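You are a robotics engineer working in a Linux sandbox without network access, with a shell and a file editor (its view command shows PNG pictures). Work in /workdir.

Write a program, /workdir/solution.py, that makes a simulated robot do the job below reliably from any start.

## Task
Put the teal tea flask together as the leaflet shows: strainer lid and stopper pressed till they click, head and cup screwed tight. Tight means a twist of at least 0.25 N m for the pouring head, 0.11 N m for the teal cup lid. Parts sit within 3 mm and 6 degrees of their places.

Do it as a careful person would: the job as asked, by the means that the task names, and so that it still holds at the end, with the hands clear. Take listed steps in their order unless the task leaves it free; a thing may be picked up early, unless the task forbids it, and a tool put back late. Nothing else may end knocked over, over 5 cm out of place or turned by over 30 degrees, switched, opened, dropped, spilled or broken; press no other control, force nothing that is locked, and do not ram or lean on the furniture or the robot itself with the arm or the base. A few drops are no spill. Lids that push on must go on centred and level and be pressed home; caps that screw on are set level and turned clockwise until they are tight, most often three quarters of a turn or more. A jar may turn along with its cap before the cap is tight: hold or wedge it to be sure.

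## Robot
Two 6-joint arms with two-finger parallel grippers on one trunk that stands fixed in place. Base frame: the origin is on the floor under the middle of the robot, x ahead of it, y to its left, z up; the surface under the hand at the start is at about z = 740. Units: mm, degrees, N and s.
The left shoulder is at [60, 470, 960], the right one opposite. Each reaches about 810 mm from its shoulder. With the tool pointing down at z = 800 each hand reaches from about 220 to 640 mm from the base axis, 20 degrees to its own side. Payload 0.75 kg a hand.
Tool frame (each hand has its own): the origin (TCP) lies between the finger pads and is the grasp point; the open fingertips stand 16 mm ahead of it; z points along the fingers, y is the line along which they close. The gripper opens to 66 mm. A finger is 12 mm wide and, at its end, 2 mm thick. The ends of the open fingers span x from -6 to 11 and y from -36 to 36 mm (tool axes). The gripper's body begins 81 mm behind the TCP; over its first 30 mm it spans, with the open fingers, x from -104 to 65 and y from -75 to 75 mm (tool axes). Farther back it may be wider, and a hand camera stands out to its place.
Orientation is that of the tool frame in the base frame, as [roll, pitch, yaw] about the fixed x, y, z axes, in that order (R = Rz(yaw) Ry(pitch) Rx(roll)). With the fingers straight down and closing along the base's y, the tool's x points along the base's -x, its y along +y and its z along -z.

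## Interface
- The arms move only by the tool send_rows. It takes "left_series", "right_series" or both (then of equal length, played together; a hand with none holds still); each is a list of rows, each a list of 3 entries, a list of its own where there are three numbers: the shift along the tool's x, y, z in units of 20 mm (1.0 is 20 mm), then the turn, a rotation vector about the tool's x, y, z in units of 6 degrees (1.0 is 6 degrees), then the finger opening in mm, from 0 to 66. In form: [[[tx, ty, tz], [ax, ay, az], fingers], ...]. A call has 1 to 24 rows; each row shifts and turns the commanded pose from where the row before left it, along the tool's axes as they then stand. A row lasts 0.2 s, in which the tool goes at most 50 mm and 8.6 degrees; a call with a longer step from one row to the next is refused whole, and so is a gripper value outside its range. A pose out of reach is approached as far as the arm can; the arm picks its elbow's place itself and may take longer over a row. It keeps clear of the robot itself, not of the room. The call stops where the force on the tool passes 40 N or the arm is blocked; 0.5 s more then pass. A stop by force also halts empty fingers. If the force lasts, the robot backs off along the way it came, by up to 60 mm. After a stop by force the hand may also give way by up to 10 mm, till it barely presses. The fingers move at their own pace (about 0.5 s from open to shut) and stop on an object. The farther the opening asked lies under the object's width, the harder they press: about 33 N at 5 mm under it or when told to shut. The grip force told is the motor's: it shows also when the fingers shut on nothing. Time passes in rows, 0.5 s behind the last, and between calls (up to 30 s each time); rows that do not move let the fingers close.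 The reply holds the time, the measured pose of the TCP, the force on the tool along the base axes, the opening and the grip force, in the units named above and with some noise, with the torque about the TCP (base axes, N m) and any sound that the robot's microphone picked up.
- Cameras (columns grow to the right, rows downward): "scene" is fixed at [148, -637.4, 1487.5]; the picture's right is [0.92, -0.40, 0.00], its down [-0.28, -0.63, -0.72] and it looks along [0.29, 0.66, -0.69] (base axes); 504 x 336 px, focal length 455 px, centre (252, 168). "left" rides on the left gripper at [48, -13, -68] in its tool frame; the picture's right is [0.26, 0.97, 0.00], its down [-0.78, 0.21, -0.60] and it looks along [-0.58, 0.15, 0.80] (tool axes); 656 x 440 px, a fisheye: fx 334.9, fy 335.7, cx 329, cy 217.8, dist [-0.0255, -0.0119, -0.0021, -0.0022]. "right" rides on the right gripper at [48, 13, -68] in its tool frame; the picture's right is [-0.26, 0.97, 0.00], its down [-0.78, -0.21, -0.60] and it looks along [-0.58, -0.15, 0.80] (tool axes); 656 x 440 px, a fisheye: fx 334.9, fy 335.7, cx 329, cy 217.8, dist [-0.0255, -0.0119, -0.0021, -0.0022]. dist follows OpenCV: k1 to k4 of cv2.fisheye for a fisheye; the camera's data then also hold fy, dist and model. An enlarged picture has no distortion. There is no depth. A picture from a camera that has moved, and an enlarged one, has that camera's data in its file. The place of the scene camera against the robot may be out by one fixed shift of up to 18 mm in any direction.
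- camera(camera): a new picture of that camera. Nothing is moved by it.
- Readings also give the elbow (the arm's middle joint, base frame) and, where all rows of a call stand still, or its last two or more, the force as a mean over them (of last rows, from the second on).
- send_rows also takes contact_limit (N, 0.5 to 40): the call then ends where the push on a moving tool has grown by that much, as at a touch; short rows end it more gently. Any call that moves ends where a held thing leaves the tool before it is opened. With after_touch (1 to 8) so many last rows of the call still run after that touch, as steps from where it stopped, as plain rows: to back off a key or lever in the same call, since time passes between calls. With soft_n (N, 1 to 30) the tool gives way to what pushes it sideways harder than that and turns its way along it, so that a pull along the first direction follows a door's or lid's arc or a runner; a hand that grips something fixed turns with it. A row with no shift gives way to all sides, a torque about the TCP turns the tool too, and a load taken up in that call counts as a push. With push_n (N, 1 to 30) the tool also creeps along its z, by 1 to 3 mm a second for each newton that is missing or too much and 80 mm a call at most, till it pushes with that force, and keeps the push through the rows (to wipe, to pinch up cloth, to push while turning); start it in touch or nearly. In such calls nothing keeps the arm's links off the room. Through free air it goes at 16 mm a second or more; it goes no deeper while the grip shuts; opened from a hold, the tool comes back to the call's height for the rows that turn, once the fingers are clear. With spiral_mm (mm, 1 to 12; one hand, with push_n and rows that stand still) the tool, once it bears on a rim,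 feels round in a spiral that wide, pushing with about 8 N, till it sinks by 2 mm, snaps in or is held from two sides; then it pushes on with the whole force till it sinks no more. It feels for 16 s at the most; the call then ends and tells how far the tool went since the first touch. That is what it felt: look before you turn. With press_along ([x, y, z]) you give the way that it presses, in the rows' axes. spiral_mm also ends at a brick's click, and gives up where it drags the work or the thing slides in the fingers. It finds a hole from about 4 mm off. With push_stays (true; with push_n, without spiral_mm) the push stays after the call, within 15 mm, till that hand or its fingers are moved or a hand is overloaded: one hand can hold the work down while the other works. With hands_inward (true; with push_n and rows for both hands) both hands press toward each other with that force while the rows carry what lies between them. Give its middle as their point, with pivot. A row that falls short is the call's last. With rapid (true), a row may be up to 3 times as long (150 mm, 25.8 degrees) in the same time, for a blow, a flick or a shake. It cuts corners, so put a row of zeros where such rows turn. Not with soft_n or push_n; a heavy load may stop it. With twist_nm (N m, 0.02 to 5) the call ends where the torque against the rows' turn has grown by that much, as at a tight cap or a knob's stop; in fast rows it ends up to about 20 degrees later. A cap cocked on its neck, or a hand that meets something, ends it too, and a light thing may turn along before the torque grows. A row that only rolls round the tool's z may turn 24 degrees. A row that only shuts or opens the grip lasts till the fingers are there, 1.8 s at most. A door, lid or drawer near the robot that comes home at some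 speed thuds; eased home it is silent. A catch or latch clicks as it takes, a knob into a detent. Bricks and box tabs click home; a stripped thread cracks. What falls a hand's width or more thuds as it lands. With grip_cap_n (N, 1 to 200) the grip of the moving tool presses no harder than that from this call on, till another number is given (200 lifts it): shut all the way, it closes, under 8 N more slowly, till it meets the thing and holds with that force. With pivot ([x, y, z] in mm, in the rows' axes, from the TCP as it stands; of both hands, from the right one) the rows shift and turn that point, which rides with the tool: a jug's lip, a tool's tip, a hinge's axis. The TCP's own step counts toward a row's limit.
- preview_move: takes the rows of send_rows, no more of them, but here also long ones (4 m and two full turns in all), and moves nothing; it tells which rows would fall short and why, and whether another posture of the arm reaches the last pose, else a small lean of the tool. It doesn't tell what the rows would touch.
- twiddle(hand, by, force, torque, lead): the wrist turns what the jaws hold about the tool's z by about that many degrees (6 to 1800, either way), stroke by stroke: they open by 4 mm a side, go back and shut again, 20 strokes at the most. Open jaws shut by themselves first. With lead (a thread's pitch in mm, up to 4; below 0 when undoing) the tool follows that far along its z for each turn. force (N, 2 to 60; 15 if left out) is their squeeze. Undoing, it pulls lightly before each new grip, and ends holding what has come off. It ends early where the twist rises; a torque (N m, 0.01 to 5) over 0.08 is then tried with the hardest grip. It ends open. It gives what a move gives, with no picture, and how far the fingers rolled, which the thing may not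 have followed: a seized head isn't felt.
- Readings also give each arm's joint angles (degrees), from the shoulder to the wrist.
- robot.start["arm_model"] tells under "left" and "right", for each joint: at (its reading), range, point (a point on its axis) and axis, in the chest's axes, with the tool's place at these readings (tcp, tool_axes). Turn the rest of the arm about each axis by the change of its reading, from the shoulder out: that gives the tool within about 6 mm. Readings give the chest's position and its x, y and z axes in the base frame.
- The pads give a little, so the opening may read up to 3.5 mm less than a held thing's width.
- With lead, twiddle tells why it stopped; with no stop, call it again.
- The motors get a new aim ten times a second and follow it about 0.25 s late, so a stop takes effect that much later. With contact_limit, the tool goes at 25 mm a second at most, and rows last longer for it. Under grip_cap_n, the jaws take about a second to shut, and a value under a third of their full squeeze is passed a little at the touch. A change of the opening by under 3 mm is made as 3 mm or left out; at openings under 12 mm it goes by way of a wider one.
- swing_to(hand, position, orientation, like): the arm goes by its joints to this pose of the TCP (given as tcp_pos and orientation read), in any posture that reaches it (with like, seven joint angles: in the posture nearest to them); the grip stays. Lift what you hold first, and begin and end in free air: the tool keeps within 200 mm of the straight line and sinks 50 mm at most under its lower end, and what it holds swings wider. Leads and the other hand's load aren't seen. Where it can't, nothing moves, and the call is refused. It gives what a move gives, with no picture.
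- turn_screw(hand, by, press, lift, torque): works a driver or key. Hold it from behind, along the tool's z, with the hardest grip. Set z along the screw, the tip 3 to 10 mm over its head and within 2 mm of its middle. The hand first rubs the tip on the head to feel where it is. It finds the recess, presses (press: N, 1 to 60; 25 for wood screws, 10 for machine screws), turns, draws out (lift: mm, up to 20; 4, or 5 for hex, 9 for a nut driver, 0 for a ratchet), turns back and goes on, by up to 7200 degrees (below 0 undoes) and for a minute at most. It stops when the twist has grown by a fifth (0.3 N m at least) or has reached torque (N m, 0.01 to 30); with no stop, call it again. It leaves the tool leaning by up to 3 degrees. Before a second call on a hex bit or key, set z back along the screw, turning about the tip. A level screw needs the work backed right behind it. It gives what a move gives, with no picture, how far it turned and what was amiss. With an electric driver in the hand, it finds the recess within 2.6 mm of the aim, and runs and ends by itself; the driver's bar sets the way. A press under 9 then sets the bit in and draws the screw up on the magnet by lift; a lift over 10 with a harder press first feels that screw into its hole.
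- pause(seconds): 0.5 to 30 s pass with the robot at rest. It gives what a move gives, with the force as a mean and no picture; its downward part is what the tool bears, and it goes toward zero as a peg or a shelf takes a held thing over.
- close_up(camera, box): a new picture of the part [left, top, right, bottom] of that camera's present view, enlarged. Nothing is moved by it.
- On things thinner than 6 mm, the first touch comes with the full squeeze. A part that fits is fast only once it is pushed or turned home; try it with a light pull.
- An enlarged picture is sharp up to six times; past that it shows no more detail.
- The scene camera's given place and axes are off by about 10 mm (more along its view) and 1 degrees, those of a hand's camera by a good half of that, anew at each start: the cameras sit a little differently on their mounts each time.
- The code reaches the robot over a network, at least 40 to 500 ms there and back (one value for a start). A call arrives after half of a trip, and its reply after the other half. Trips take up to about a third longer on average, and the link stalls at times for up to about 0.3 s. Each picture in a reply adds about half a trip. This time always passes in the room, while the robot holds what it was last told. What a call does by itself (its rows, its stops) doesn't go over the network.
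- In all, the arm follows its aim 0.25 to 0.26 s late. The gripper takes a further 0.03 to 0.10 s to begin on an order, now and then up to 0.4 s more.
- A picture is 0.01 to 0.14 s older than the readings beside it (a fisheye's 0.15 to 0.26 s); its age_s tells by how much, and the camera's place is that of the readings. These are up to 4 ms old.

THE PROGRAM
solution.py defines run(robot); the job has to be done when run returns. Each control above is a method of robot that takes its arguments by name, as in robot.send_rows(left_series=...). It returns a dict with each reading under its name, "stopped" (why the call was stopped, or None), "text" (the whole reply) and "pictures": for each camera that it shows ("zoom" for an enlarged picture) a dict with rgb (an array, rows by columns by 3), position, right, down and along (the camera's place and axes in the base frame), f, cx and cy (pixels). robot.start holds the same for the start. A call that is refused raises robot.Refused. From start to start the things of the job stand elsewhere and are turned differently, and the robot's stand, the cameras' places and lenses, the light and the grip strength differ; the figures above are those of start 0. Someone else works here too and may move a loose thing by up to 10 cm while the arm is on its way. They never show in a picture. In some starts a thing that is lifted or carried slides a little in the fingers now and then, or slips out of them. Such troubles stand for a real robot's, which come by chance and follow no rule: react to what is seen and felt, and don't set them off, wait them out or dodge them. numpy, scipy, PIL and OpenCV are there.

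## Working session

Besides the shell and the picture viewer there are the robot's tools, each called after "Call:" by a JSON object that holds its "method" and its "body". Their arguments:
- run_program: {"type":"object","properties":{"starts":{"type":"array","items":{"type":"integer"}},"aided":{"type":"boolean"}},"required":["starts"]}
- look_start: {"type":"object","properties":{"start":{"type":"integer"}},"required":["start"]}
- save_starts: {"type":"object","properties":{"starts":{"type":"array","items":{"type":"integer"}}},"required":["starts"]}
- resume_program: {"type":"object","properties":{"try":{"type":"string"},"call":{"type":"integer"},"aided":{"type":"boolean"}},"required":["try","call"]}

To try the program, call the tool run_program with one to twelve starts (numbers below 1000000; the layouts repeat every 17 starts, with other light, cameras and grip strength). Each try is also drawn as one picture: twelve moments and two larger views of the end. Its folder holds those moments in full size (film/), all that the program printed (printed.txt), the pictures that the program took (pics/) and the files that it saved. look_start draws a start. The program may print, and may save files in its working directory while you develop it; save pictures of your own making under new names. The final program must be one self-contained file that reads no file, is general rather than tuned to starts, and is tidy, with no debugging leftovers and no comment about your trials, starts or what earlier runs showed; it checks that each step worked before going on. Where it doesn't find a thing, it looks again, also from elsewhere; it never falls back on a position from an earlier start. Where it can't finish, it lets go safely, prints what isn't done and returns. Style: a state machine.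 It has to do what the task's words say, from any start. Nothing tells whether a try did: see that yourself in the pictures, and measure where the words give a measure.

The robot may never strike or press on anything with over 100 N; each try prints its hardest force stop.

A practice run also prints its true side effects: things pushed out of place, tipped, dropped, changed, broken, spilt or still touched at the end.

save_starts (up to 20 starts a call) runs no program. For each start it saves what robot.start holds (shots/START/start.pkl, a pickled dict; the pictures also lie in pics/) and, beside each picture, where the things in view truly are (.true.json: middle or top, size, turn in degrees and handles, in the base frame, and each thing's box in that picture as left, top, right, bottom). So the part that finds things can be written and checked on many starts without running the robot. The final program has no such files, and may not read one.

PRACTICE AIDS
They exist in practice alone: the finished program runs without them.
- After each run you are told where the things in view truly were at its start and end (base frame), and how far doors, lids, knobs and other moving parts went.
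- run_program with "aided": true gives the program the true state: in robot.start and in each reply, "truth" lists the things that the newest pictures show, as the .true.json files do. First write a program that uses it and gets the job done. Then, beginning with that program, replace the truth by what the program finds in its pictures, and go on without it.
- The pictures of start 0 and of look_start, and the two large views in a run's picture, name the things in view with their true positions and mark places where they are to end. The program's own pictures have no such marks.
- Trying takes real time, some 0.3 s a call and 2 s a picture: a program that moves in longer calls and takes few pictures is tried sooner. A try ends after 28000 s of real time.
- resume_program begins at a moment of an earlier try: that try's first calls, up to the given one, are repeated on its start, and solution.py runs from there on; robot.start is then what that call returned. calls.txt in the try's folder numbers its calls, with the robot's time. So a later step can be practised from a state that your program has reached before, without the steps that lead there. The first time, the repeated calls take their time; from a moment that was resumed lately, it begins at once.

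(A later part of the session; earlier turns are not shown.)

```bash
cd /workdir && sed -n 330,640p src/f_job.py; cat src/y_run.py
```

```text
            raise Trouble(f"no hand has room to take the {name}")
        _, arm, R, self.pitch, height, point, width = grip
        log("   grip", name, arm.side, "score %.0f yaw %.0f pitch %d" % (_, heading(-R[:, 0]), self.pitch), "errand" * bool(self.errand), R[:, 2], width)  #D
        self.arm, screens, slack = arm, self.others(), 5 if self.top or name in self.doubtful else 1
        self.park(self.other)
        arm.set_grip(opening_for(width))
        self.travel(planned.at(height) - R @ point - STANDOFF * R[:, 2], R)
        axes = [UP, *fallen_axes(name)] if name in self.doubtful and not self.top else ()
        view, solid = self.measure(arm, planned, 14, slack, screens, axes)
        if not self.top:
            solid = self.note(name, view, solid, name not in self.doubtful)
        if name == CARRY_RING:
            self.loop = loop_direction(arm.overview(), solid)
            log("   loop", heading(self.loop), R[:, 1] @ self.loop)  #D
        if (name == CARRY_RING and abs(R[:, 1] @ self.loop) > 0.6) or (axes and solid.axis @ planned.axis < 0.97):
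            return self.again(self.arrange)
        if tilt(solid.axis) > 4:
            R = turn(np.cross(planned.axis, solid.axis)) @ R
        p = solid.at(height) - R @ point - (solid.shape.height - height + 12) * R[:, 2]
        arm.glide(p, R, rest=3)
        arm.settle(p, R, TIPS, 1.5, 3)
        solid = self.measure(arm, solid, 4, 1, screens)[1]
        p = solid.at(height) - R @ point
        arm.glide(p, R, step=6, rest=3)
        arm.settle(p, R, TIPS, 1.5, 0.6 if name == SEAL else 1.2)
        held = solid.within(*arm.pose())
        self.squeeze(width, self.part.grip)
        log("   gripped", arm.width, arm.reply[arm.side + "_grasp_force"], held.foot, held.axis)  #D
        self.held, self.top = held.moved([0, point[1] - held.middle[1], 0]), None
        arm.glide(self.over(arm, p + 70 * UP, R, 0), R)
        return self.put_down if self.errand else self.align

    def put_down(self):
        self.set_down()
        self.errands += 1
        return self.arrange if self.errands < ERRANDS else self.finish

    def align(self):
        """Measures the held part and the flask in one pose, and brings the part over its place."""
        arm, part, flask = self.arm, self.part, self.flask()
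        p, R = self.pose_for(flask.at(flask.shape.height + 25))
        self.travel(p + 65 * R[:, 1] * SIGN[arm.side] - (part.tips + 25) * R[:, 2] * [1, 1, 0], R)
        self.measure_held()
        flask = self.note(FLASK, *self.measure(arm, flask, 12, 0.5, [self.held.carried(*arm.pose())]), False)
        self.station = flask.at(part.entry) - part.entry * UP
        arm.glide(*self.pose_over(flask.shape.height + 22))
        if self.name in RINGS:
            return self.hook
        arm.glide(*self.pose_over(part.entry + 13), step=8, rest=3)
        self.measure_held()
        self.check_flask()
        self.bring(self.pose_over(part.entry + 4), 0.45, 2)
        return self.insert

    def hook(self):
        """Dips a ring's far side behind the neck, draws it against the neck and lays its near side over."""
        arm, rim, dip = self.arm, self.part.entry, RINGS[self.name]
        arm.glide(*self.pose_over(rim + 16, 3, dip), step=6, rest=3)
        self.measure_held()
        self.check_flask()
        self.bring(self.pose_over(rim + 9, 3, dip), 0.7, 2)
        self.bring(self.pose_over(rim - 0.5, 3, dip), 1, 1.2)
        self.check_free()
        self.bring(self.pose_over(rim - 0.5, -1.2, dip), 0.8, 1.5)
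        if self.name == CARRY_RING:
            arm.glide(*self.pose_over(rim - 6.5, -1), step=2, rest=3)
            log("   hooked", self.held.carried(*arm.pose()).foot - self.station, arm.pose()[1][:, 1] * SIGN[arm.side])  #D
            shot(arm.look([self.held.carried(*arm.pose())], 14), [self.held.carried(*arm.pose())], "hooked")  #D
            return self.insert
        p, R = self.pose_over(self.part.letgo, -2, 0.12)
        p[2] += max(TABLE + rim + 0.2 - (p + FINGER[:3] @ R.T)[:, 2].min(), 0)     # the inner finger stays over the rim
        self.bring((p, R), 1.2, 0.7)
        log("   hooked", self.held.carried(*arm.pose()).foot - self.station, arm.pose()[1][:, 1] * SIGN[arm.side], "tip", (arm.pose()[0] + FINGER[:3] @ arm.pose()[1].T)[:, 2].min() - TABLE - rim)  #D
        shot(arm.look([self.held.carried(*arm.pose())], 14), [self.held.carried(*arm.pose())], "hooked")  #D
        return self.release

    def insert(self):
        """Lowers the part in stages, to where it belongs or to where it is well on and goes no farther."""
        arm, part = self.arm, self.part
        first, arm.snapped = max(part.entry - 10, part.letgo), False
        for height in np.linspace(first, part.letgo, int(np.ceil((first - part.letgo) / 22)) + 1):
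            before = arm.force  #D
            arm.glide(*self.pose_over(height), step=4, rest=3)
            short = self.held.carried(*arm.pose()).foot - self.station - height * UP
            log("   lowered", height, short, arm.force - before, arm.width)  #D
            if short[2] > 6 and height == first:
                raise Caught(f"the {self.name} doesn't go on")
            if short[2] > 6:
                break
            if height == first and first > part.letgo and self.name not in CAPS:
                self.check_free()
        self.fastened = arm.snapped and self.name in CLICKS
        if self.fastened:
            print(f"The {self.name} has clicked.")
        return self.release

    def release(self):
        arm, part = self.arm, self.part
        self.top = self.held.carried(*arm.pose())
        arm.set_grip(min(part.width + 16, OPEN))
        self.held = None
        p, R = arm.pose()
        arm.glide(self.over(arm, p + (part.entry - part.letgo + 30) * UP, R, 0), R)
        return self.inspect

    def find_top(self, view, flask):
        """The part as it lies on the flask: in or over its place, or cocked on the neck."""
        part, shape = self.part, SHAPES[self.name]
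        view.screens = view.screens + [flask]
        whole = len(visible_contour(view, Solid(shape, flask.at(part.seat)))[0]) + 1

        def merit(solid):
            return solid.score * min(len(visible_contour(view, solid)[0]) / whole + 0.1, 1)

        heights = np.linspace(part.seat, part.entry, int((part.entry - part.seat) / 12) + 3)
        fits = [fit(view, Solid(shape, flask.at(part.seat + rise)), 2, 5) for rise in (-1.5, 0, 1.5, 3, 4.5, 6)]
        fits += [fit(view, Solid(shape, flask.at(height)), 4) for height in heights]
        if max(map(merit, fits)) < 0.75:
            fits += [locate(view, Solid(shape, flask.at(part.entry)), 8, 4)]
            fits += [fit(view, Solid(shape, flask.at(part.entry - drop) + shift * way, UP + slope * way), 8)
                     for way in CIRCLE for drop, shift, slope in COCKED]
        top = max(fits, key=merit)
        top.score = merit(top)
        return top

    def inspect(self):
        """Measures how the part lies on the flask, and decides what it still needs."""
        if not serves(self.arm, self.station + 160 * UP, 0):
            self.use_nearer_hand()
        arm, part, shape, flask = self.arm, self.part, SHAPES[self.name], self.flask()
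        R = outward(arm, self.station, 0)
        self.top = Solid(shape, flask.at(part.entry))
        arm.set_grip(OPEN)
        self.travel(self.over(arm, self.top.at(shape.height + 35) + 45 * R[:, 0], R, 0), R)
        top = Solid(shape, flask.at(part.seat))
        view = arm.look([flask, self.top], 8)
        fingers = view.screens
        for _ in range(2):
            view.screens = fingers + [top]
            flask = locate(view, flask, 6, 0.5)
            view.screens = fingers
            top = self.find_top(view, flask)
        proud = top.foot[2] - flask.foot[2] - part.seat
        shot(view, [top], "inspect %.2f %.2f" % (flask.score, top.score))  #D
        keep(self, view, top)  #D
        log("   inspect", flask.foot, "%.2f" % flask.score, top.foot - flask.at(part.seat), "tilt", tilt(top.axis), "%.2f" % top.score, self.fastened)  #D
        if flask.score < 0.45 or top.score < 0.62 or proud < -3.5:
            self.top = None
            raise Trouble(f"the {self.name} isn't to be seen on the flask")
        self.top, self.station = top, np.r_[flask.foot[:2], TABLE]
        self.marks[FLASK] = Mark(Solid(flask.shape, self.station))
        level, loose = tilt(top.axis) < 4, self.name in CLICKS or self.name in CAPS
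        if level and (proud < 3.2 if self.fastened else proud < 2.3 and not loose):
            return self.advance
        if self.fastened:
            self.fastened = False
            raise Trouble(f"the {self.name} isn't home")
        if level and self.name in CLICKS and proud < 4.2:
            return self.press
        if level and self.name in CAPS and proud < 8.5:
            return self.hold
        round_neck = self.name in RINGS and part.seat + proud + 0.38 * tilt(top.axis) < part.entry + 2
        if round_neck and self.name == SEAL:
            return self.advance     # the carry ring takes it down
        return self.again(self.comb if round_neck and self.troubles % 3 < 2 else self.take)

    def comb(self):
        """Strokes the carry ring down to its place if it has stuck, with one fingertip on its high side."""
        self.use_nearer_hand()
        arm, part, R = self.arm, self.part, outward(self.arm, self.station, 0)
        if tilt(self.top.axis) > 4:
            R = spin(2, wrap(2 * (heading(self.top.axis) - heading(R[:, 1]))) / 2) @ R
        start = part.entry + 13
        p = self.come_over(self.flask(), R, 45, start, TIPS, [self.top])
        for height in np.linspace(part.entry - 2, part.seat + self.top.shape.height, 3):
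            arm.glide(p + (height - start) * UP, R, step=3, rest=3)
            log("   combed", height, arm.pose()[0] - p - (height - start) * UP, arm.force)  #D
            if arm.pose()[0][2] > p[2] + height - start + 6:
                break
        arm.set_grip(OPEN)
        arm.glide(p + 10 * UP, R)
        return self.inspect

    def press(self):
        """Presses on the part with both fingertips, harder and harder, till it clicks."""
        self.use_nearer_hand()
        arm, (opening, face) = self.arm, CLICKS[self.name]
        R = outward(arm, self.station, 0)
        p = self.come_over(self.top, R, opening, face + 4, TIPS)
        arm.snapped = False
        arm.glide(p - 5.5 * UP, R, step=2)
        touch = arm.aim.copy()
        try:
            for force in (8, 15, 21, 27, 33, 52):
                arm.send([touch + arm.pressing(force, TIPS)], 2)
                log("   press", force, arm.pose()[0] - p, arm.force, arm.snapped)  #D
                if arm.snapped:
                    break
            arm.send([touch], 1)
        except Stopped:
            arm.send([], 2)
        self.fastened = arm.snapped
        arm.glide(p + 25 * UP, R)
        if not self.fastened:
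            raise Trouble(f"the {self.name} hasn't clicked")
        print(f"The {self.name} has clicked.")
        arm.set_grip(OPEN)
        return self.inspect

    def hold(self):
        """Grips the flask's body from the side, and brings the other hand round the cap."""
        flask = self.flask()
        holder, R = self.layout().hold()[1:3]
        if holder is None:
            raise Trouble("no hand has room to hold the flask")
        for arm in self.arms:
            self.park(arm)
        p = flask.at(HOLD_HEIGHT) - R @ HOLD_POINT
        holder.set_grip(OPEN)
        holder.swing(holder.joints_for(p - 90 * R[:, 2] + (150 + 25 * (self.troubles % 4)) * UP, R))
        holder.glide(p - 75 * R[:, 2] + 12 * UP, R, step=15, rest=4)
        flask = self.measure(holder, flask, 10, 1, [self.top])[1]
        log("   holder sees", holder.side, heading(R[:, 2]), flask.foot - self.station, flask.axis, flask.score)  #D
        p = flask.at(HOLD_HEIGHT) - R @ HOLD_POINT
        holder.glide(p - 40 * R[:, 2], R, rest=3)
        holder.settle(p - 40 * R[:, 2], R, TIPS, 2, 3)
        holder.glide(p, R, step=10, rest=3)
        holder.settle(p, R, TIPS, 1.2, 2)
        holder.set_grip(0)
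        log("   holding", holder.width, holder.force, holder.q, holder.pose()[0] - p)  #D
        if not 48 < holder.width < 54:
            raise Trouble("the fingers didn't close on the flask's body")
        self.arm = self.arms[1 - self.arms.index(holder)]
        self.come_over(self.top, outward(self.arm, self.station, 0), OPEN, self.part.tips + 2, ROLL_AXIS)
        return self.screw

    def screw(self):
        """Runs the cap down in long strokes with a light grip, and tightens it wherever it resists."""
        arm, (tight, light, firm) = self.arm, CAPS[self.name]
        for _ in range(6):
            arm.set_grip(OPEN)
            arm.roll(-158 - arm.q[5], 22)
            arm.roll(6, 3, rest=2)
            friction = max(arm.twist, 0.04)
            log("   stroke", arm.pose()[0], "friction", arm.twist)  #D
            self.squeeze(self.part.width, light)
            try:
                arm.roll(275, 12, LEAD, twist_nm=0.08)
                resists = arm.twist > friction + 0.08
            except Stopped:
                resists = True
            log("   turned to", arm.q[5], arm.twist, arm.width, arm.force)  #D
            twist = self.tighten(friction + tight + SPARE_TWIST, firm) if resists else None
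            if twist:
                print(f"The {self.name} is tight at {twist - friction:.2f} N m.")
                self.fastened = True
                self.clear_hands()
                return self.inspect
        raise Trouble(f"the {self.name} doesn't get tight")

    def tighten(self, goal, grip):
        """Turns on in small steps till the mean of three readings of the twist is at the goal; gives that, or None."""
        arm, start, twists = self.arm, self.arm.q[5], [0, 0, 0]
        arm.set_grip(0, grip)
        while np.mean(twists[-3:]) < goal:
            if arm.q[5] > min(start + 25, 160) or len(twists) > 25:
                return None
            arm.roll(np.clip((goal + 0.1 - twists[-1]) * 6, 0.4, 2.5), 3, rest=2)
            twists.append(arm.twist)
            log("   tighten", arm.q[5], "twist %.2f" % arm.twist, "goal %.2f" % goal, "holder", arm.reply[self.other.side + "_torque"][2], "grip", arm.reply[arm.side + "_grasp_force"], arm.width)  #D
        return np.mean(twists[-3:])

    def recover(self):
        """Puts a held part down in a free place, clears the hands and starts the step again with a search."""
        for arm in self.arms:
            arm.send([], 12)
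            with suppress(Infeasible):
                arm.aim_at(arm.q, np.zeros(6))
        holding = self.held and self.arm.width > 1.5
        if holding and self.troubles < TRIES + 2:
            self.set_down()
        elif holding:
            self.lower()
        self.clear_hands()
        self.errand = None
        if self.troubles >= TRIES or self.step == len(ORDER):
            return self.report
        return self.survey if self.marks else self.prepare

    def finish(self):
        self.clear_hands()
        return self.report

    def report(self):
        left = ORDER[max(self.step, 1):]
        print("Not done: " + ", ".join(left) if left else "The flask is put together.")

    def again(self, state):
        """Counts a trouble, and goes on with this state unless there have been too many."""
        self.troubles += 1
        return state if self.troubles < TRIES else self.recover if self.troubles < TRIES + 4 else self.report

    def after(self, trouble):
        """The state that follows a trouble."""
        print(f"Trouble: {trouble}")
        log("TROUBLE", trouble)  #D
        self.doubtful.update([self.errand] if self.errand else ORDER[self.step:][:1])
        return self.again(self.align if isinstance(trouble, Caught) and self.troubles % 3 < 2 else self.recover)


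def run(robot):
    robot = _Calls(robot)  #D
    if RESUME: return dev_run(*restore(robot, which_state(robot)))  #D
    job = Job(robot)
    state = job.prepare
    return dev_run(job, state)  #D
    while state:
        try:
            state = state()
        except Exception as trouble:    # whatever has gone wrong, the hands must still let go safely
            state = job.after(trouble)
```

```bash
cd /workdir && ls runs/050_start123/pics | grep png | tr '\n' ' ' | tail -c 2500; echo; tail -5 runs/050_start123/calls.txt; cat dev/lab.py; cat dev/devlog.py; cat dev/mont.py; cat dev/build.py
```

```text
000_left.png 000_right.png 000_scene.png 003_zoom.png 005_zoom.png 009_zoom.png 011_zoom.png 016_left.png 020_left.png 024_left.png 028_left.png 034_right.png 038_right.png 042_right.png 046_right.png 053_zoom.png 057_zoom.png 063_zoom.png 069_zoom.png 076_zoom.png 082_zoom.png 084_zoom.png 095_zoom.png 096_zoom.png 099_zoom.png 100_zoom.png 110_zoom.png 124_zoom.png 130_zoom.png 132_zoom.png 142_zoom.png 143_zoom.png 147_zoom.png 148_zoom.png 153_zoom.png 168_zoom.png 174_zoom.png 175_left.png 178_zoom.png 186_zoom.png 187_zoom.png 191_zoom.png 192_zoom.png 195_zoom.png 202_zoom.png 211_zoom.png 218_zoom.png 220_zoom.png 235_left.png 239_left.png 242_left.png 245_left.png 251_right.png 254_right.png 257_right.png 261_right.png 267_zoom.png 279_left.png 282_left.png 286_left.png 289_left.png 294_right.png 297_right.png 301_right.png 304_right.png 309_left.png 312_left.png 316_left.png 321_right.png 324_right.png 327_right.png 334_zoom.png 336_zoom.png 356_left.png 359_left.png 363_left.png 366_left.png 371_right.png 374_right.png 377_right.png 381_right.png 386_left.png 389_left.png 392_left.png 398_right.png 401_right.png 404_right.png 410_zoom.png 423_left.png 426_left.png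 429_left.png 433_left.png 438_right.png 441_right.png 444_right.png 447_right.png 452_left.png 456_left.png 459_left.png 464_right.png 467_right.png 470_right.png 477_zoom.png 489_left.png 492_left.png 495_left.png 499_left.png 504_right.png 507_right.png 510_right.png 513_right.png 518_left.png 522_left.png 525_left.png 530_right.png 533_right.png 536_right.png 543_zoom.png 554_left.png 557_left.png 560_left.png 563_left.png 569_right.png 572_right.png 575_right.png 578_right.png 
527 955.3 s swing_to
528 961.2 s send_rows
529 962.0 s swing_to
530 964.9 s send_rows
531 965.7 s swing_to
"""offline helper: from lab import *; V=views('024_start3'); view,solid=mk(V[i])"""
import sys,glob,pickle,types,time,os
_src=''.join(open(f).read() for f in sorted(glob.glob('/workdir/src/[a-x]_*.py')))
exec(compile(_src,'src','exec'))
np.set_printoptions(linewidth=220, suppress=True, precision=2)
def log(*a): pass
def shot(*a): pass
def keep(*a): pass
sys.path.insert(0,'/workdir/dev')
from mont import mont
def views(run): return pickle.load(open(sorted(glob.glob('/workdir/runs/*'+run))[-1]+'/views.pkl','rb'))
def pic(V,n): return [v for v in V if v['n']==n and 'dist' not in v['pic']][0]
def mkarm(side):
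    a=Arm.__new__(Arm); a.side=side; a.errors=np.zeros(11); a.mount=np.zeros(6); return a
def mk(v,arm=None):
    a=arm or mkarm(v['side']); a.errors=v['errors']; a.mount=v['mount']; a.q=v['q']; a.width=v['width']
    p=dict(v['pic']); p['rgb']=cv2.imdecode(p['rgb'],1); w=v['what']
    shape=SHAPES[w] if isinstance(w,str) else Stack([(SHAPES[n],h) for n,h in w])
    s=Solid(shape,v['foot'],v['axis']); s.score=v['score']
    return a.view(p),s
def draw(view,solids,label=''):
    im=np.ascontiguousarray(view.picture['rgb']).copy()
    for s in solids:
        pts=visible_contour(view,s,2)[0]
        for u in view.project(pts) if len(pts) else (): cv2.circle(im,(int(round(u[0])),int(round(u[1]))),1,(255,255,0),-1)
    cv2.putText(im,label,(4,24),0,.7,(0,255,0),2,cv2.LINE_AA)
    S=max(im.shape[:2]); return cv2.copyMakeBorder(im,0,S-im.shape[0],0,S-im.shape[1],cv2.BORDER_CONSTANT)


# ---- development helpers
import time as _time
np.set_printoptions(linewidth=220, suppress=True, precision=2)
_LOG = open("log.txt", "w"); _N = [0]; _T0 = _time.time()
def log(*a):
    print("%4.0f" % (_time.time() - _T0), *[round(float(x), 2) if isinstance(x, (float, np.floating)) else x for x in a], file=_LOG, flush=True)
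def sounds(arm):
    return [l for l in arm.reply["text"].splitlines() if "sound" in l.lower() or "click" in l.lower() or "hear" in l.lower()]
def shot(view, solids, label=""):
    im = np.ascontiguousarray(view.picture["rgb"]).copy()
    for s in solids:
        pts = visible_contour(view, s, 2.5)[0]
        for u in view.project(pts) if len(pts) else ():
            cv2.circle(im, (int(round(u[0])), int(round(u[1]))), 1, (255, 255, 0), -1)
    _N[0] += 1
    cv2.putText(im, "%d %s" % (_N[0], label), (4, 24), 0, .8, (0, 255, 0), 2, cv2.LINE_AA)
    cv2.imwrite("s%03d.jpg" % _N[0], im[:, :, ::-1]); log("      [pic %d]" % _N[0], label)
RESUME = None
class _Calls:
    """counts the robot's calls"""
    def __init__(self, robot): self._r = robot; self.n = 0; self.start = robot.start; self.Refused = robot.Refused
    def __getattr__(self, k):
        f = getattr(self._r, k)
        def g(*a, **kw):
            self.n += 1
            return f(*a, **kw)
        return g
def save(job, state):
    import pickle, copy
    names = {id(v): k for k, v in SHAPES.items()}
    d = dict(arms=[{k: v for k, v in vars(a).items() if k not in ("robot", "reply")} for a in job.arms], marks={k: m.solid.foot for k, m in job.marks.items()}, axes={k: m.solid.axis for k, m in job.marks.items()},
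             top=job.top and (job.top.foot, job.top.axis), state=state.__name__, held=job.held and (job.held.foot, job.held.axis), arm=job.arm and job.arm.side,
             plain={k: v for k, v in vars(job).items() if k not in ("robot", "arms", "marks", "pairs", "held", "arm", "top") and "Solid" not in repr(v) and "Arm" not in repr(v)})
    marks = list(dict.fromkeys(m for _, m in job.pairs))
    d["pairs"] = [(s.arm.side, s.q, s.score, s.enlarged, s.seen.foot, s.seen.axis, s.seen.shape.height, marks.index(m), m.solid.foot) for s, m in job.pairs if tilt(m.solid.axis) < 1]
    d["live"] = {k: marks.index(m) for k, m in job.marks.items() if m in marks and tilt(m.solid.axis) < 1}
    pickle.dump(d, open("st%04d.pkl" % job.robot.n, "wb")); log("-- call", job.robot.n, state.__name__)
def restore(robot, path):
    import pickle, types
    d = pickle.load(open(path, "rb")); n = int(path[-8:-4])
    fake = types.SimpleNamespace(start={**robot.start, "pictures": {a["side"]: a["lens"] for a in d["arms"]}})
    for a in d["arms"]:
        fake.start.setdefault(a["side"] + "_joint angles", np.zeros(7))
        for k, v in (("_tcp_pos", np.zeros(3)), ("_gripper_width", 0), ("_contact_force", np.zeros(3)), ("_torque", np.zeros(3))): fake.start.setdefault(a["side"] + k, v)
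    job = Job(fake); job.robot = robot; robot.n = n; vars(job).update(d["plain"]); by = {}
    for a, v in zip(job.arms, d["arms"]): vars(a).update(v); a.robot = robot; by[a.side] = a
    job.arm = by.get(d["arm"]); job.held = d["held"] and Solid(SHAPES[job.name], *d["held"]); marks = {}; job.top = d["top"] and Solid(SHAPES[job.name], *d["top"])
    for side, q, score, enl, foot, axis, h, i, mf in d["pairs"]:
        sh = tube(20, 10, h, .5); s = Sighting.__new__(Sighting); s.arm, s.q, s.score, s.enlarged, s.seen = by[side], q, score, enl, Solid(sh, foot, axis)
        job.pairs.append((s, marks.setdefault(i, Mark(Solid(sh, mf)))))
    for k, f in d["marks"].items():
        job.marks[k] = marks[d["live"][k]] if k in d["live"] else Mark(None)
        job.marks[k].solid = Solid(stack(job.step) if k == FLASK else SHAPES[k], f, d.get("axes", {}).get(k, UP))
    return job, getattr(job, d["state"])
KEEP = []
def keep(job, view, solid):
    import pickle
    names = {id(v): k for k, v in SHAPES.items()}
    if solid is None: solid = Solid(SHAPES[FLASK], [0, 0, 0])
    what = names.get(id(solid.shape)) or [(names[id(s)], h) for s, h in solid.shape.members]
    pic = dict(view.picture); pic["rgb"] = cv2.imencode(".jpg", pic["rgb"], [1, 97, cv2.IMWRITE_JPEG_SAMPLING_FACTOR, cv2.IMWRITE_JPEG_SAMPLING_FACTOR_444])[1]
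    KEEP.append(dict(n=_N[0], what=what, pic=pic, side=view.arm.side, q=view.q, errors=view.arm.errors.copy(), mount=view.arm.mount.copy(), width=view.arm.width,
                     foot=solid.foot, axis=solid.axis, score=solid.score, step=job.step))
    pickle.dump(KEEP, open("views.pkl", "wb"))

HACK = None
def which_state(robot):
    """RESUME = list of 'run:call'; picks the one whose time matches"""
    best = []
    for r in RESUME:
        run, n = r.split(":"); d = "/workdir/runs/" + run
        t = [float(l.split()[1]) for l in open(d + "/calls.txt") if l.split()[0] == n][0]
        best.append((abs(t - robot.start.get("t", t)), d + "/st%04d.pkl" % int(n)))
    log("resume", min(best), robot.start.get("t")); WHICH[:] = [min(best)[1]]
    return min(best)[1]
WHICH = []
def dev_run(job, state):
    if HACK: state = HACK(job, state) or state
    while state:
        save(job, state)
        try:
            state = state()
        except Trouble as trouble:
            state = job.after(trouble)
import cv2,numpy as np
def mont(ims,n=4,w=400,path='/tmp/a.png',labels=None):
    out=[]
    for i,m in enumerate(ims):
        h=int(round(w*m.shape[0]/m.shape[1])); m=cv2.resize(np.ascontiguousarray(m),(w,h),interpolation=cv2.INTER_AREA if m.shape[1]>=w else cv2.INTER_CUBIC)
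        if labels: cv2.putText(m,str(labels[i]),(4,16),0,.5,(255,255,0),1,cv2.LINE_AA)
        out.append(m)
    rows=[]
    for i in range(0,len(out),n):
        r=out[i:i+n];H=max(m.shape[0] for m in r)
        r=[np.pad(m,((0,H-m.shape[0]),(0,0),(0,0))) for m in r]
        while len(r)<n: r.append(r[0]*0)
        rows.append(np.hstack(r))
    cv2.imwrite(path,np.vstack(rows)[:,:,::-1])
import sys,glob
# usage: build.py [extra files...]  (dev build) | build.py final
args=sys.argv[1:]
final=args==['final']
fs=sorted(glob.glob('/workdir/src/[a-y]_*.py'))
if not final and args and args[0].startswith('upto='): fs=[f for f in fs if f.split('/')[-1][0]<=args[0][5]]; args=args[1:]
s=''.join(open(f).read() for f in fs+([] if final else args))
if final: s=''.join(l for l in s.splitlines(True) if not l.rstrip().endswith('#D'))
open('/workdir/solution.py','w').write(s.rstrip()+'\n')
compile(s,'solution.py','exec')
```

```bash
cd /workdir && cat src/b_vision.py
```

```text
# -------------------------------------------------------------------- shapes

class Shape:
    """A turned part: its outline as (radius, height) corners, and the corners that show as lines."""

    def __init__(self, outline, lines=()):
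        self.outline = np.array(outline, float)
        self.lines = lines
        self.step = np.roll(self.outline, -1, 0) - self.outline
        self.normal = unit(np.c_[self.step[:, 1], -self.step[:, 0]])
        before = np.roll(self.step, 1, 0)
        self.convex = before[:, 0] * self.step[:, 1] - before[:, 1] * self.step[:, 0] > 1e-9
        self.radius, self.height = self.outline.max(0)

    def hides(self, eye, points):
        """Which of the points lie behind the shape as seen from the eye, all in the shape's frame."""
        length = np.linalg.norm(eye - points, axis=1, keepdims=True)
        ox, oy, oz = points.T[:, :, None]
        dx, dy, dz = ((eye - points) / length).T[:, :, None]
        faces = (self.outline[:, 0] > 0) | (self.step[:, 0] != 0)
        (r0, z0), (dr, dh) = self.outline[faces].T, self.step[faces].T
        flat = np.abs(dh) < 1e-6
        with np.errstate(all="ignore"):
            t = (z0[flat] - oz) / dz
            hits = [(t, (np.hypot(ox + t * dx, oy + t * dy) - r0[flat]) / dr[flat])]
            slope = dr[~flat] / dh[~flat]
            radius = r0[~flat] + slope * (oz - z0[~flat])
            a = dx * dx + dy * dy - (slope * dz) ** 2
            b = ox * dx + oy * dy - radius * slope * dz
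            root = np.sqrt(b * b - a * (ox * ox + oy * oy - radius * radius))
            for t in ((root - b) / a, (-root - b) / a):
                hits.append((t, (oz + t * dz - z0[~flat]) / dh[~flat]))
            return np.any([((t > 0.35) & (t < length) & (u > 0) & (u < 1)).any(1) for t, u in hits], 0)

    def edges(self, eye, gap, bevels):
        """Points and tangents of the lines at which the eye would see an edge, hidden or not."""
        away, facing = max(np.hypot(*eye[:2]), 1e-6), np.arctan2(eye[1], eye[0])
        points, tangents = [], []
        for i, (r, z) in enumerate(self.outline):
            before, after, step = self.normal[i - 1], self.normal[i], self.step[i]
            if r > 0 and (self.convex[i] or i in self.lines):
                a = np.linspace(0, 2 * np.pi, int(2 * np.pi * r / gap) + 4, endpoint=False)
                sight = np.c_[away * np.cos(a - facing) - r, np.full(len(a), eye[2] - z)]
                first, second = sight @ before > 0, sight @ after > 0
                a = a[first | second if bevels or i in self.lines else first != second]
                points.append(np.c_[r * np.cos(a), r * np.sin(a), np.full(len(a), z)])
                tangents.append(np.c_[-np.sin(a), np.cos(a), 0 * a])
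            if after[0] > 0.3 and np.hypot(*step) > 2.5:
                cosine = (r - after[1] * (eye[2] - z) / after[0]) / away
                count = int(np.hypot(*step) / gap) + 1
                line = self.outline[i] + ((np.arange(count) + 0.5) / count)[:, None] * step
                for a in facing + np.arccos(cosine) * np.array([1, -1]) if abs(cosine) < 1 else ():
                    outward = np.array([np.cos(a), np.sin(a)])
                    points.append(np.c_[line[:, :1] * outward, line[:, 1]])
                    tangents.append(np.tile(unit(np.r_[step[0] * outward, step[1]]), (count, 1)))
        return np.vstack(points), np.vstack(tangents)


class Stack:
    """Shapes on one axis, each at its height, that count as one shape."""

    def __init__(self, members):
        self.members = members
        self.outline = np.vstack([shape.outline + (0, height) for shape, height in members])
        self.radius, self.height = self.outline.max(0)

    def hides(self, eye, points):
        return np.any([shape.hides(eye - height * UP, points - height * UP) for shape, height in self.members], 0)

    def edges(self, eye, gap, bevels):
        found = [(*shape.edges(eye - height * UP, gap, bevels), height) for shape, height in self.members]
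        return np.vstack([points + height * UP for points, _, height in found]), np.vstack([f[1] for f in found])


def tube(outer, inner, height, bevel, lines=()):
    return Shape([(inner + bevel, 0), (outer - bevel, 0), (outer, bevel), (outer, height - bevel),
                  (outer - bevel, height), (inner + bevel, height), (inner, height - bevel),
                  (inner, bevel)], lines)


SHAPES = {
    "flask body": Shape([(0, 0), (27.5, 0), (28.95, 1.45), (28.95, 8.75), (27.5, 10.2), (26, 10.2), (26, 98.9),
                         (24.8, 100.1), (21.2, 100.1), (21.2, 123.15), (20.3, 124.1), (18.85, 124.1),
                         (17.9, 123.15), (17.9, 10), (0, 10)], (5, 8, 12)),
    "grip sleeve": tube(29.55, 26.4, 50.1, 0.9, (3, 6)),
    "orange seal": tube(26.3, 21.9, 4.5, 0.7),
    "carry ring": tube(27.6, 21.95, 6, 0.7),
    "leaf basket": Shape([(0, 0), (16, 0), (16.75, 0.75), (16.75, 49.75), (19.8, 49.75), (20.55, 50.5),
                          (20.55, 59.1), (19.8, 59.85), (15.3, 59.85), (14.55, 59.1), (14.55, 3), (0, 3)], (9,)),
    "strainer lid": Shape([(0, 0), (13.4, 0), (13.9, 0.5), (13.9, 5.9), (19.8, 5.9), (20.55, 6.6), (20.55, 8.2),
                           (19.8, 8.95), (6.5, 8.95), (6.5, 19.95), (5.5, 20.95), (0, 20.95)], (8,)),
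    "pouring head": Shape([(21.6, 0), (28.3, 0), (29, 0.7), (29, 15.45), (28.3, 16.15), (24.95, 16.15), (24.95, 47.25),
                           (23.9, 48.25), (12, 48.25), (10.95, 47.2), (10.95, 42), (21.6, 42)], (9,)),
    "red stopper": Shape([(0, 0), (9.3, 0), (10.1, 0.8), (10.1, 6.4), (14, 6.4), (15, 7.4), (15, 17.45),
                          (14, 18.45), (0, 18.45)]),
    "cup lid": Shape([(25.5, 0), (28.55, 0), (29.05, 0.5), (29.05, 4.8), (29.05, 49), (27.05, 51), (0, 51),
                      (0, 48), (25.5, 48)], (3,)),
}


class Solid:
    """A shape at a place: the middle of its underside, and its axis."""

    def __init__(self, shape, foot, axis=UP):
        self.shape, self.foot, self.axis = shape, np.array(foot, float), unit(np.array(axis, float))
        across = unit(np.cross(self.axis, [1, 0, 0] if abs(self.axis[0]) < 0.8 else [0, 1, 0]))
        self.frame = np.c_[across, np.cross(self.axis, across), self.axis]
        self.middle = self.at(shape.height / 2)
        self.score = 0.0

    def at(self, height):
        return self.foot + self.axis * height

    def extent(self, way):
        """How far the solid reaches this way from its middle."""
        corners, along = self.shape.outline - (0, self.shape.height / 2), way @ self.axis
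        return (corners @ (np.linalg.norm(way - along * self.axis), along)).max()

    def resting(self, spot, level):
        """The same solid with its middle over this spot and its lowest point on this level."""
        return self.moved(np.r_[spot[:2], level + self.extent(-UP)] - self.middle)

    def carried(self, p, R):
        """The same solid after the frame in which it is given has gone to p, R."""
        return Solid(self.shape, p + R @ self.foot, R @ self.axis)

    def within(self, p, R):
        return self.carried(-R.T @ p, R.T)

    def moved(self, shift, lean=(0, 0)):
        axis = turn(self.frame[:, :2] @ lean) @ self.axis
        return Solid(self.shape, self.middle + shift - axis * self.shape.height / 2, axis)

    def hides(self, eye, points):
        return self.shape.hides((eye - self.foot) @ self.frame, (points - self.foot) @ self.frame)

    def contour(self, eye, gap=1.5, bevels=False):
        """Points and tangents of the edges that the eye sees."""
        eye = (eye - self.foot) @ self.frame
        points, tangents = self.shape.edges(eye, gap, bevels)
        shown = ~self.shape.hides(eye, points)
        return points[shown] @ self.frame.T + self.foot, tangents[shown] @ self.frame.T


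class Block:
    """A convex body that may stand in the way of a look."""

    def __init__(self, corners):
        self.planes = ConvexHull(corners).equations

    def hides(self, eye, points):
        start = points @ self.planes[:, :3].T + self.planes[:, 3]
        change = self.planes[:, :3] @ eye + self.planes[:, 3] - start
        with np.errstate(all="ignore"):
            t = -start / change
        enter = np.where(change < 0, t, 0).max(1).clip(0)
        return enter < np.where(change > 0, t, 1).min(1).clip(None, 1)


# -------------------------------------------------------------------- vision

MAP_BORDER = 200
FIT_STAGES = ((14, 6), (10, 4), (8, 2.5), (5, 1.5), (4, 1), (3, 0.7))    # reach and softness in pixels


class View:
    """A picture with its camera's place and axes, and the bodies that may hide things in it."""

    def __init__(self, picture, eye, axes, screens=()):
        self.picture, self.eye, self.axes, self.screens = picture, eye, axes, list(screens)
        self.f, self.maps = picture["f"], {}
        self.image = cv2.GaussianBlur(16 * np.sqrt(picture["rgb"].astype(np.float32) + 6), (0, 0), 0.8)

    def project(self, points):
        x, y, z = ((np.atleast_2d(points) - self.eye) @ self.axes.T).T
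        lens = self.picture
        if "dist" in lens:
            r = np.hypot(x, y) + 1e-9
            angle = np.arctan2(r, z)
            scale = angle * np.polyval([*lens["dist"][::-1], 1], angle ** 2) / r
        else:
            scale = 1 / np.maximum(z, 1)
        return np.c_[lens["cx"] + self.f * scale * x, lens["cy"] + lens.get("fy", self.f) * scale * y] - 0.5

    def inside(self, pixels, margin=4):
        size = np.array(self.image.shape[1::-1])
        return ((pixels > margin) & (pixels < size - 1 - margin)).all(-1)

    def shows(self, points):
        shown = self.inside(self.project(points))
        for screen in self.screens:
            shown &= ~screen.hides(self.eye, points)
        return shown

    def sample(self, pixels, image=None):
        pixels = pixels.astype(np.float32)
        return cv2.remap(self.image if image is None else image, pixels[..., 0], pixels[..., 1],
                         cv2.INTER_LINEAR, borderMode=cv2.BORDER_REPLICATE)

    def trace(self, points, tangents):
        """Pixels of edge points, and the directions along and across the edge there."""
        pixels = self.project(points)
        along = unit(self.project(points + 0.05 * tangents) - pixels)
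        return pixels, along, np.c_[along[:, 1], -along[:, 0]]

    def edges(self, points, tangents, motions, reach):
        """Picture edges across each point: their offsets, their weights, and how motions shift the point."""
        pixels, along, across = self.trace(points, tangents)
        offsets = np.arange(-reach - 2, reach + 2.1, 0.5)
        grid = pixels[:, None] + offsets[None, :, None] * across[:, None]
        profile = sum(self.sample(grid + k * along[:, None]) for k in (-3, -1.5, 0, 1.5, 3)) / 5
        slope = 2 * np.linalg.norm(gaussian_filter1d(profile, 1.2, axis=1, order=1), axis=2)
        left, mid, right = slope[:, 3:-5], slope[:, 4:-4], slope[:, 5:-3]
        peak = (mid > left) & (mid >= right) & (mid > 1.5)
        places = offsets[4:-4] + peak * 0.25 * (left - right) / np.minimum(left - 2 * mid + right, -1e-6)
        rates = [((self.project(points + 1e-3 * m) - pixels) * across).sum(1) * 1e3 for m in motions]
        return places, peak * mid / (mid + 6), np.array(rates).T

    def edge_maps(self, shrink):
        """For twelve directions, how clearly an edge lies across that direction at each pixel."""
        if shrink not in self.maps:
            small = cv2.resize(self.image, None, fx=1 / shrink, fy=1 / shrink, interpolation=cv2.INTER_AREA)
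            gx, gy = cv2.Sobel(small, cv2.CV_32F, 1, 0) / 8, cv2.Sobel(small, cv2.CV_32F, 0, 1) / 8
            size = np.sqrt((gx * gx + gy * gy).sum(2)) + 1e-3
            shares = [np.linalg.norm(gx * np.cos(a) + gy * np.sin(a), axis=2) / size
                      for a in np.arange(12, dtype=np.float32) * np.pi / 12]
            self.maps[shrink] = [np.pad(cv2.GaussianBlur(s ** 6 * size / (size + 4), (0, 0), 0.8), MAP_BORDER)
                                 for s in shares]
        return self.maps[shrink]

    def colours(self, points):
        """Redness, blueness and brightness at these points, as logarithms."""
        red, green, blue = 2 * np.log(self.sample(self.project(points)[None])[0].T)
        return np.c_[red - green, blue - green, green]


def snap(places, weights, rates, width, prior, offset):
    """The small motion that lays model edges on picture edges, and the share of points that then fit."""
    motion = np.zeros(rates.shape[1])
    for _ in range(5):
        near = weights * np.exp(-0.5 * ((places - (rates @ motion)[:, None]) / width) ** 2)
        total = near.sum(1)
        trust = total / (total + 0.15) * near.max(1)
        pulled = rates.T * trust / (10 * width ** 2)
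        motion = np.linalg.solve(pulled @ rates + np.diag(prior),
                                 pulled @ ((near * places).sum(1) / (total + 1e-9)) - prior * offset)
    near = weights * np.exp(-0.5 * (places - (rates @ motion)[:, None]) ** 2)
    return motion, (near.max(1) > 0.2).mean()


def visible_contour(view, solid, gap=1.5, bevels=False):
    points, tangents = solid.contour(view.eye, gap, bevels)
    shown = view.shows(points)
    return points[shown], tangents[shown]


def search(view, solid, span, depth=0.075):
    """Slides the solid across the picture by up to span, and nearer or farther, to where it matches best."""
    points, tangents = visible_contour(view, solid, 2.5)
    if len(points) < 12:
        return solid.moved(np.zeros(3))
    pixels, _, across = view.trace(points, tangents)
    bins = np.round(np.arctan2(across[:, 1], across[:, 0]) / np.pi * 12).astype(int) % 12
    centre = view.project(solid.middle)[0]
    rates = (view.project(solid.middle + 0.1 * np.eye(3)) - centre).T * 10
    sharpness = np.linalg.norm(rates, 2)
    shrink = int(np.clip(0.7 * sharpness, 1, 4))
    maps, reach = view.edge_maps(shrink), min(int(span * sharpness / shrink) + 1, MAP_BORDER - 60)
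    best = (-1, 1, np.zeros(2))
    for scale in np.arange(1 - depth, 1.001 + depth, 0.025):
        cells = np.round((centre + (pixels - centre) * scale + 0.5) / shrink - 0.5).astype(int) + MAP_BORDER
        total = sum(maps[k][y - reach:y + reach + 1, x - reach:x + reach + 1] for (x, y), k in zip(cells, bins))
        if total.max() > best[0]:
            best = (total.max(), scale, np.array(np.unravel_index(total.argmax(), total.shape))[::-1] - reach)
    match, scale, shift = best
    ray = solid.middle - view.eye
    found = solid.moved((ray + np.linalg.pinv(rates, 1e-3) @ shift * shrink) / scale - ray)
    found.score = match / len(points)
    return found


def fit(view, solid, slack, farthest=14):
    """Lays the solid's edges on the picture's, from so many pixels off; its axis may be off by slack degrees."""
    first_axis, score, enlarged = solid.axis, 0.0, "dist" not in view.picture
    prior = np.r_[0.01, 0.01, 0.01, np.full(2, np.radians(slack) ** -2)]
    for reach, width in (stage for stage in FIT_STAGES if stage[0] <= farthest):
        points, tangents = visible_contour(view, solid, bevels=enlarged)
        if len(points) < 20:
            score = 0.0
            break
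        motions = [*np.eye(3), *(np.cross(solid.frame[:, k], points - solid.middle) for k in (0, 1))]
        offset = np.r_[0, 0, 0, np.cross(first_axis, solid.axis) @ solid.frame[:, :2]]
        motion, score = snap(*view.edges(points, tangents, motions, reach), width, prior, offset)
        solid = solid.moved(motion[:3], motion[3:])
    solid.score = score
    return solid


def locate(view, solid, span, slack):
    """The best fit of a solid that lies within span of where it is expected."""
    rough = search(view, solid, span)
    ray = rough.middle - view.eye
    guesses = [rough.moved(ray * share) for share in (-0.025, 0, 0.025)] + [search(view, solid, span, 0)]
    return max((fit(view, guess, slack) for guess in guesses), key=lambda found: found.score)
```

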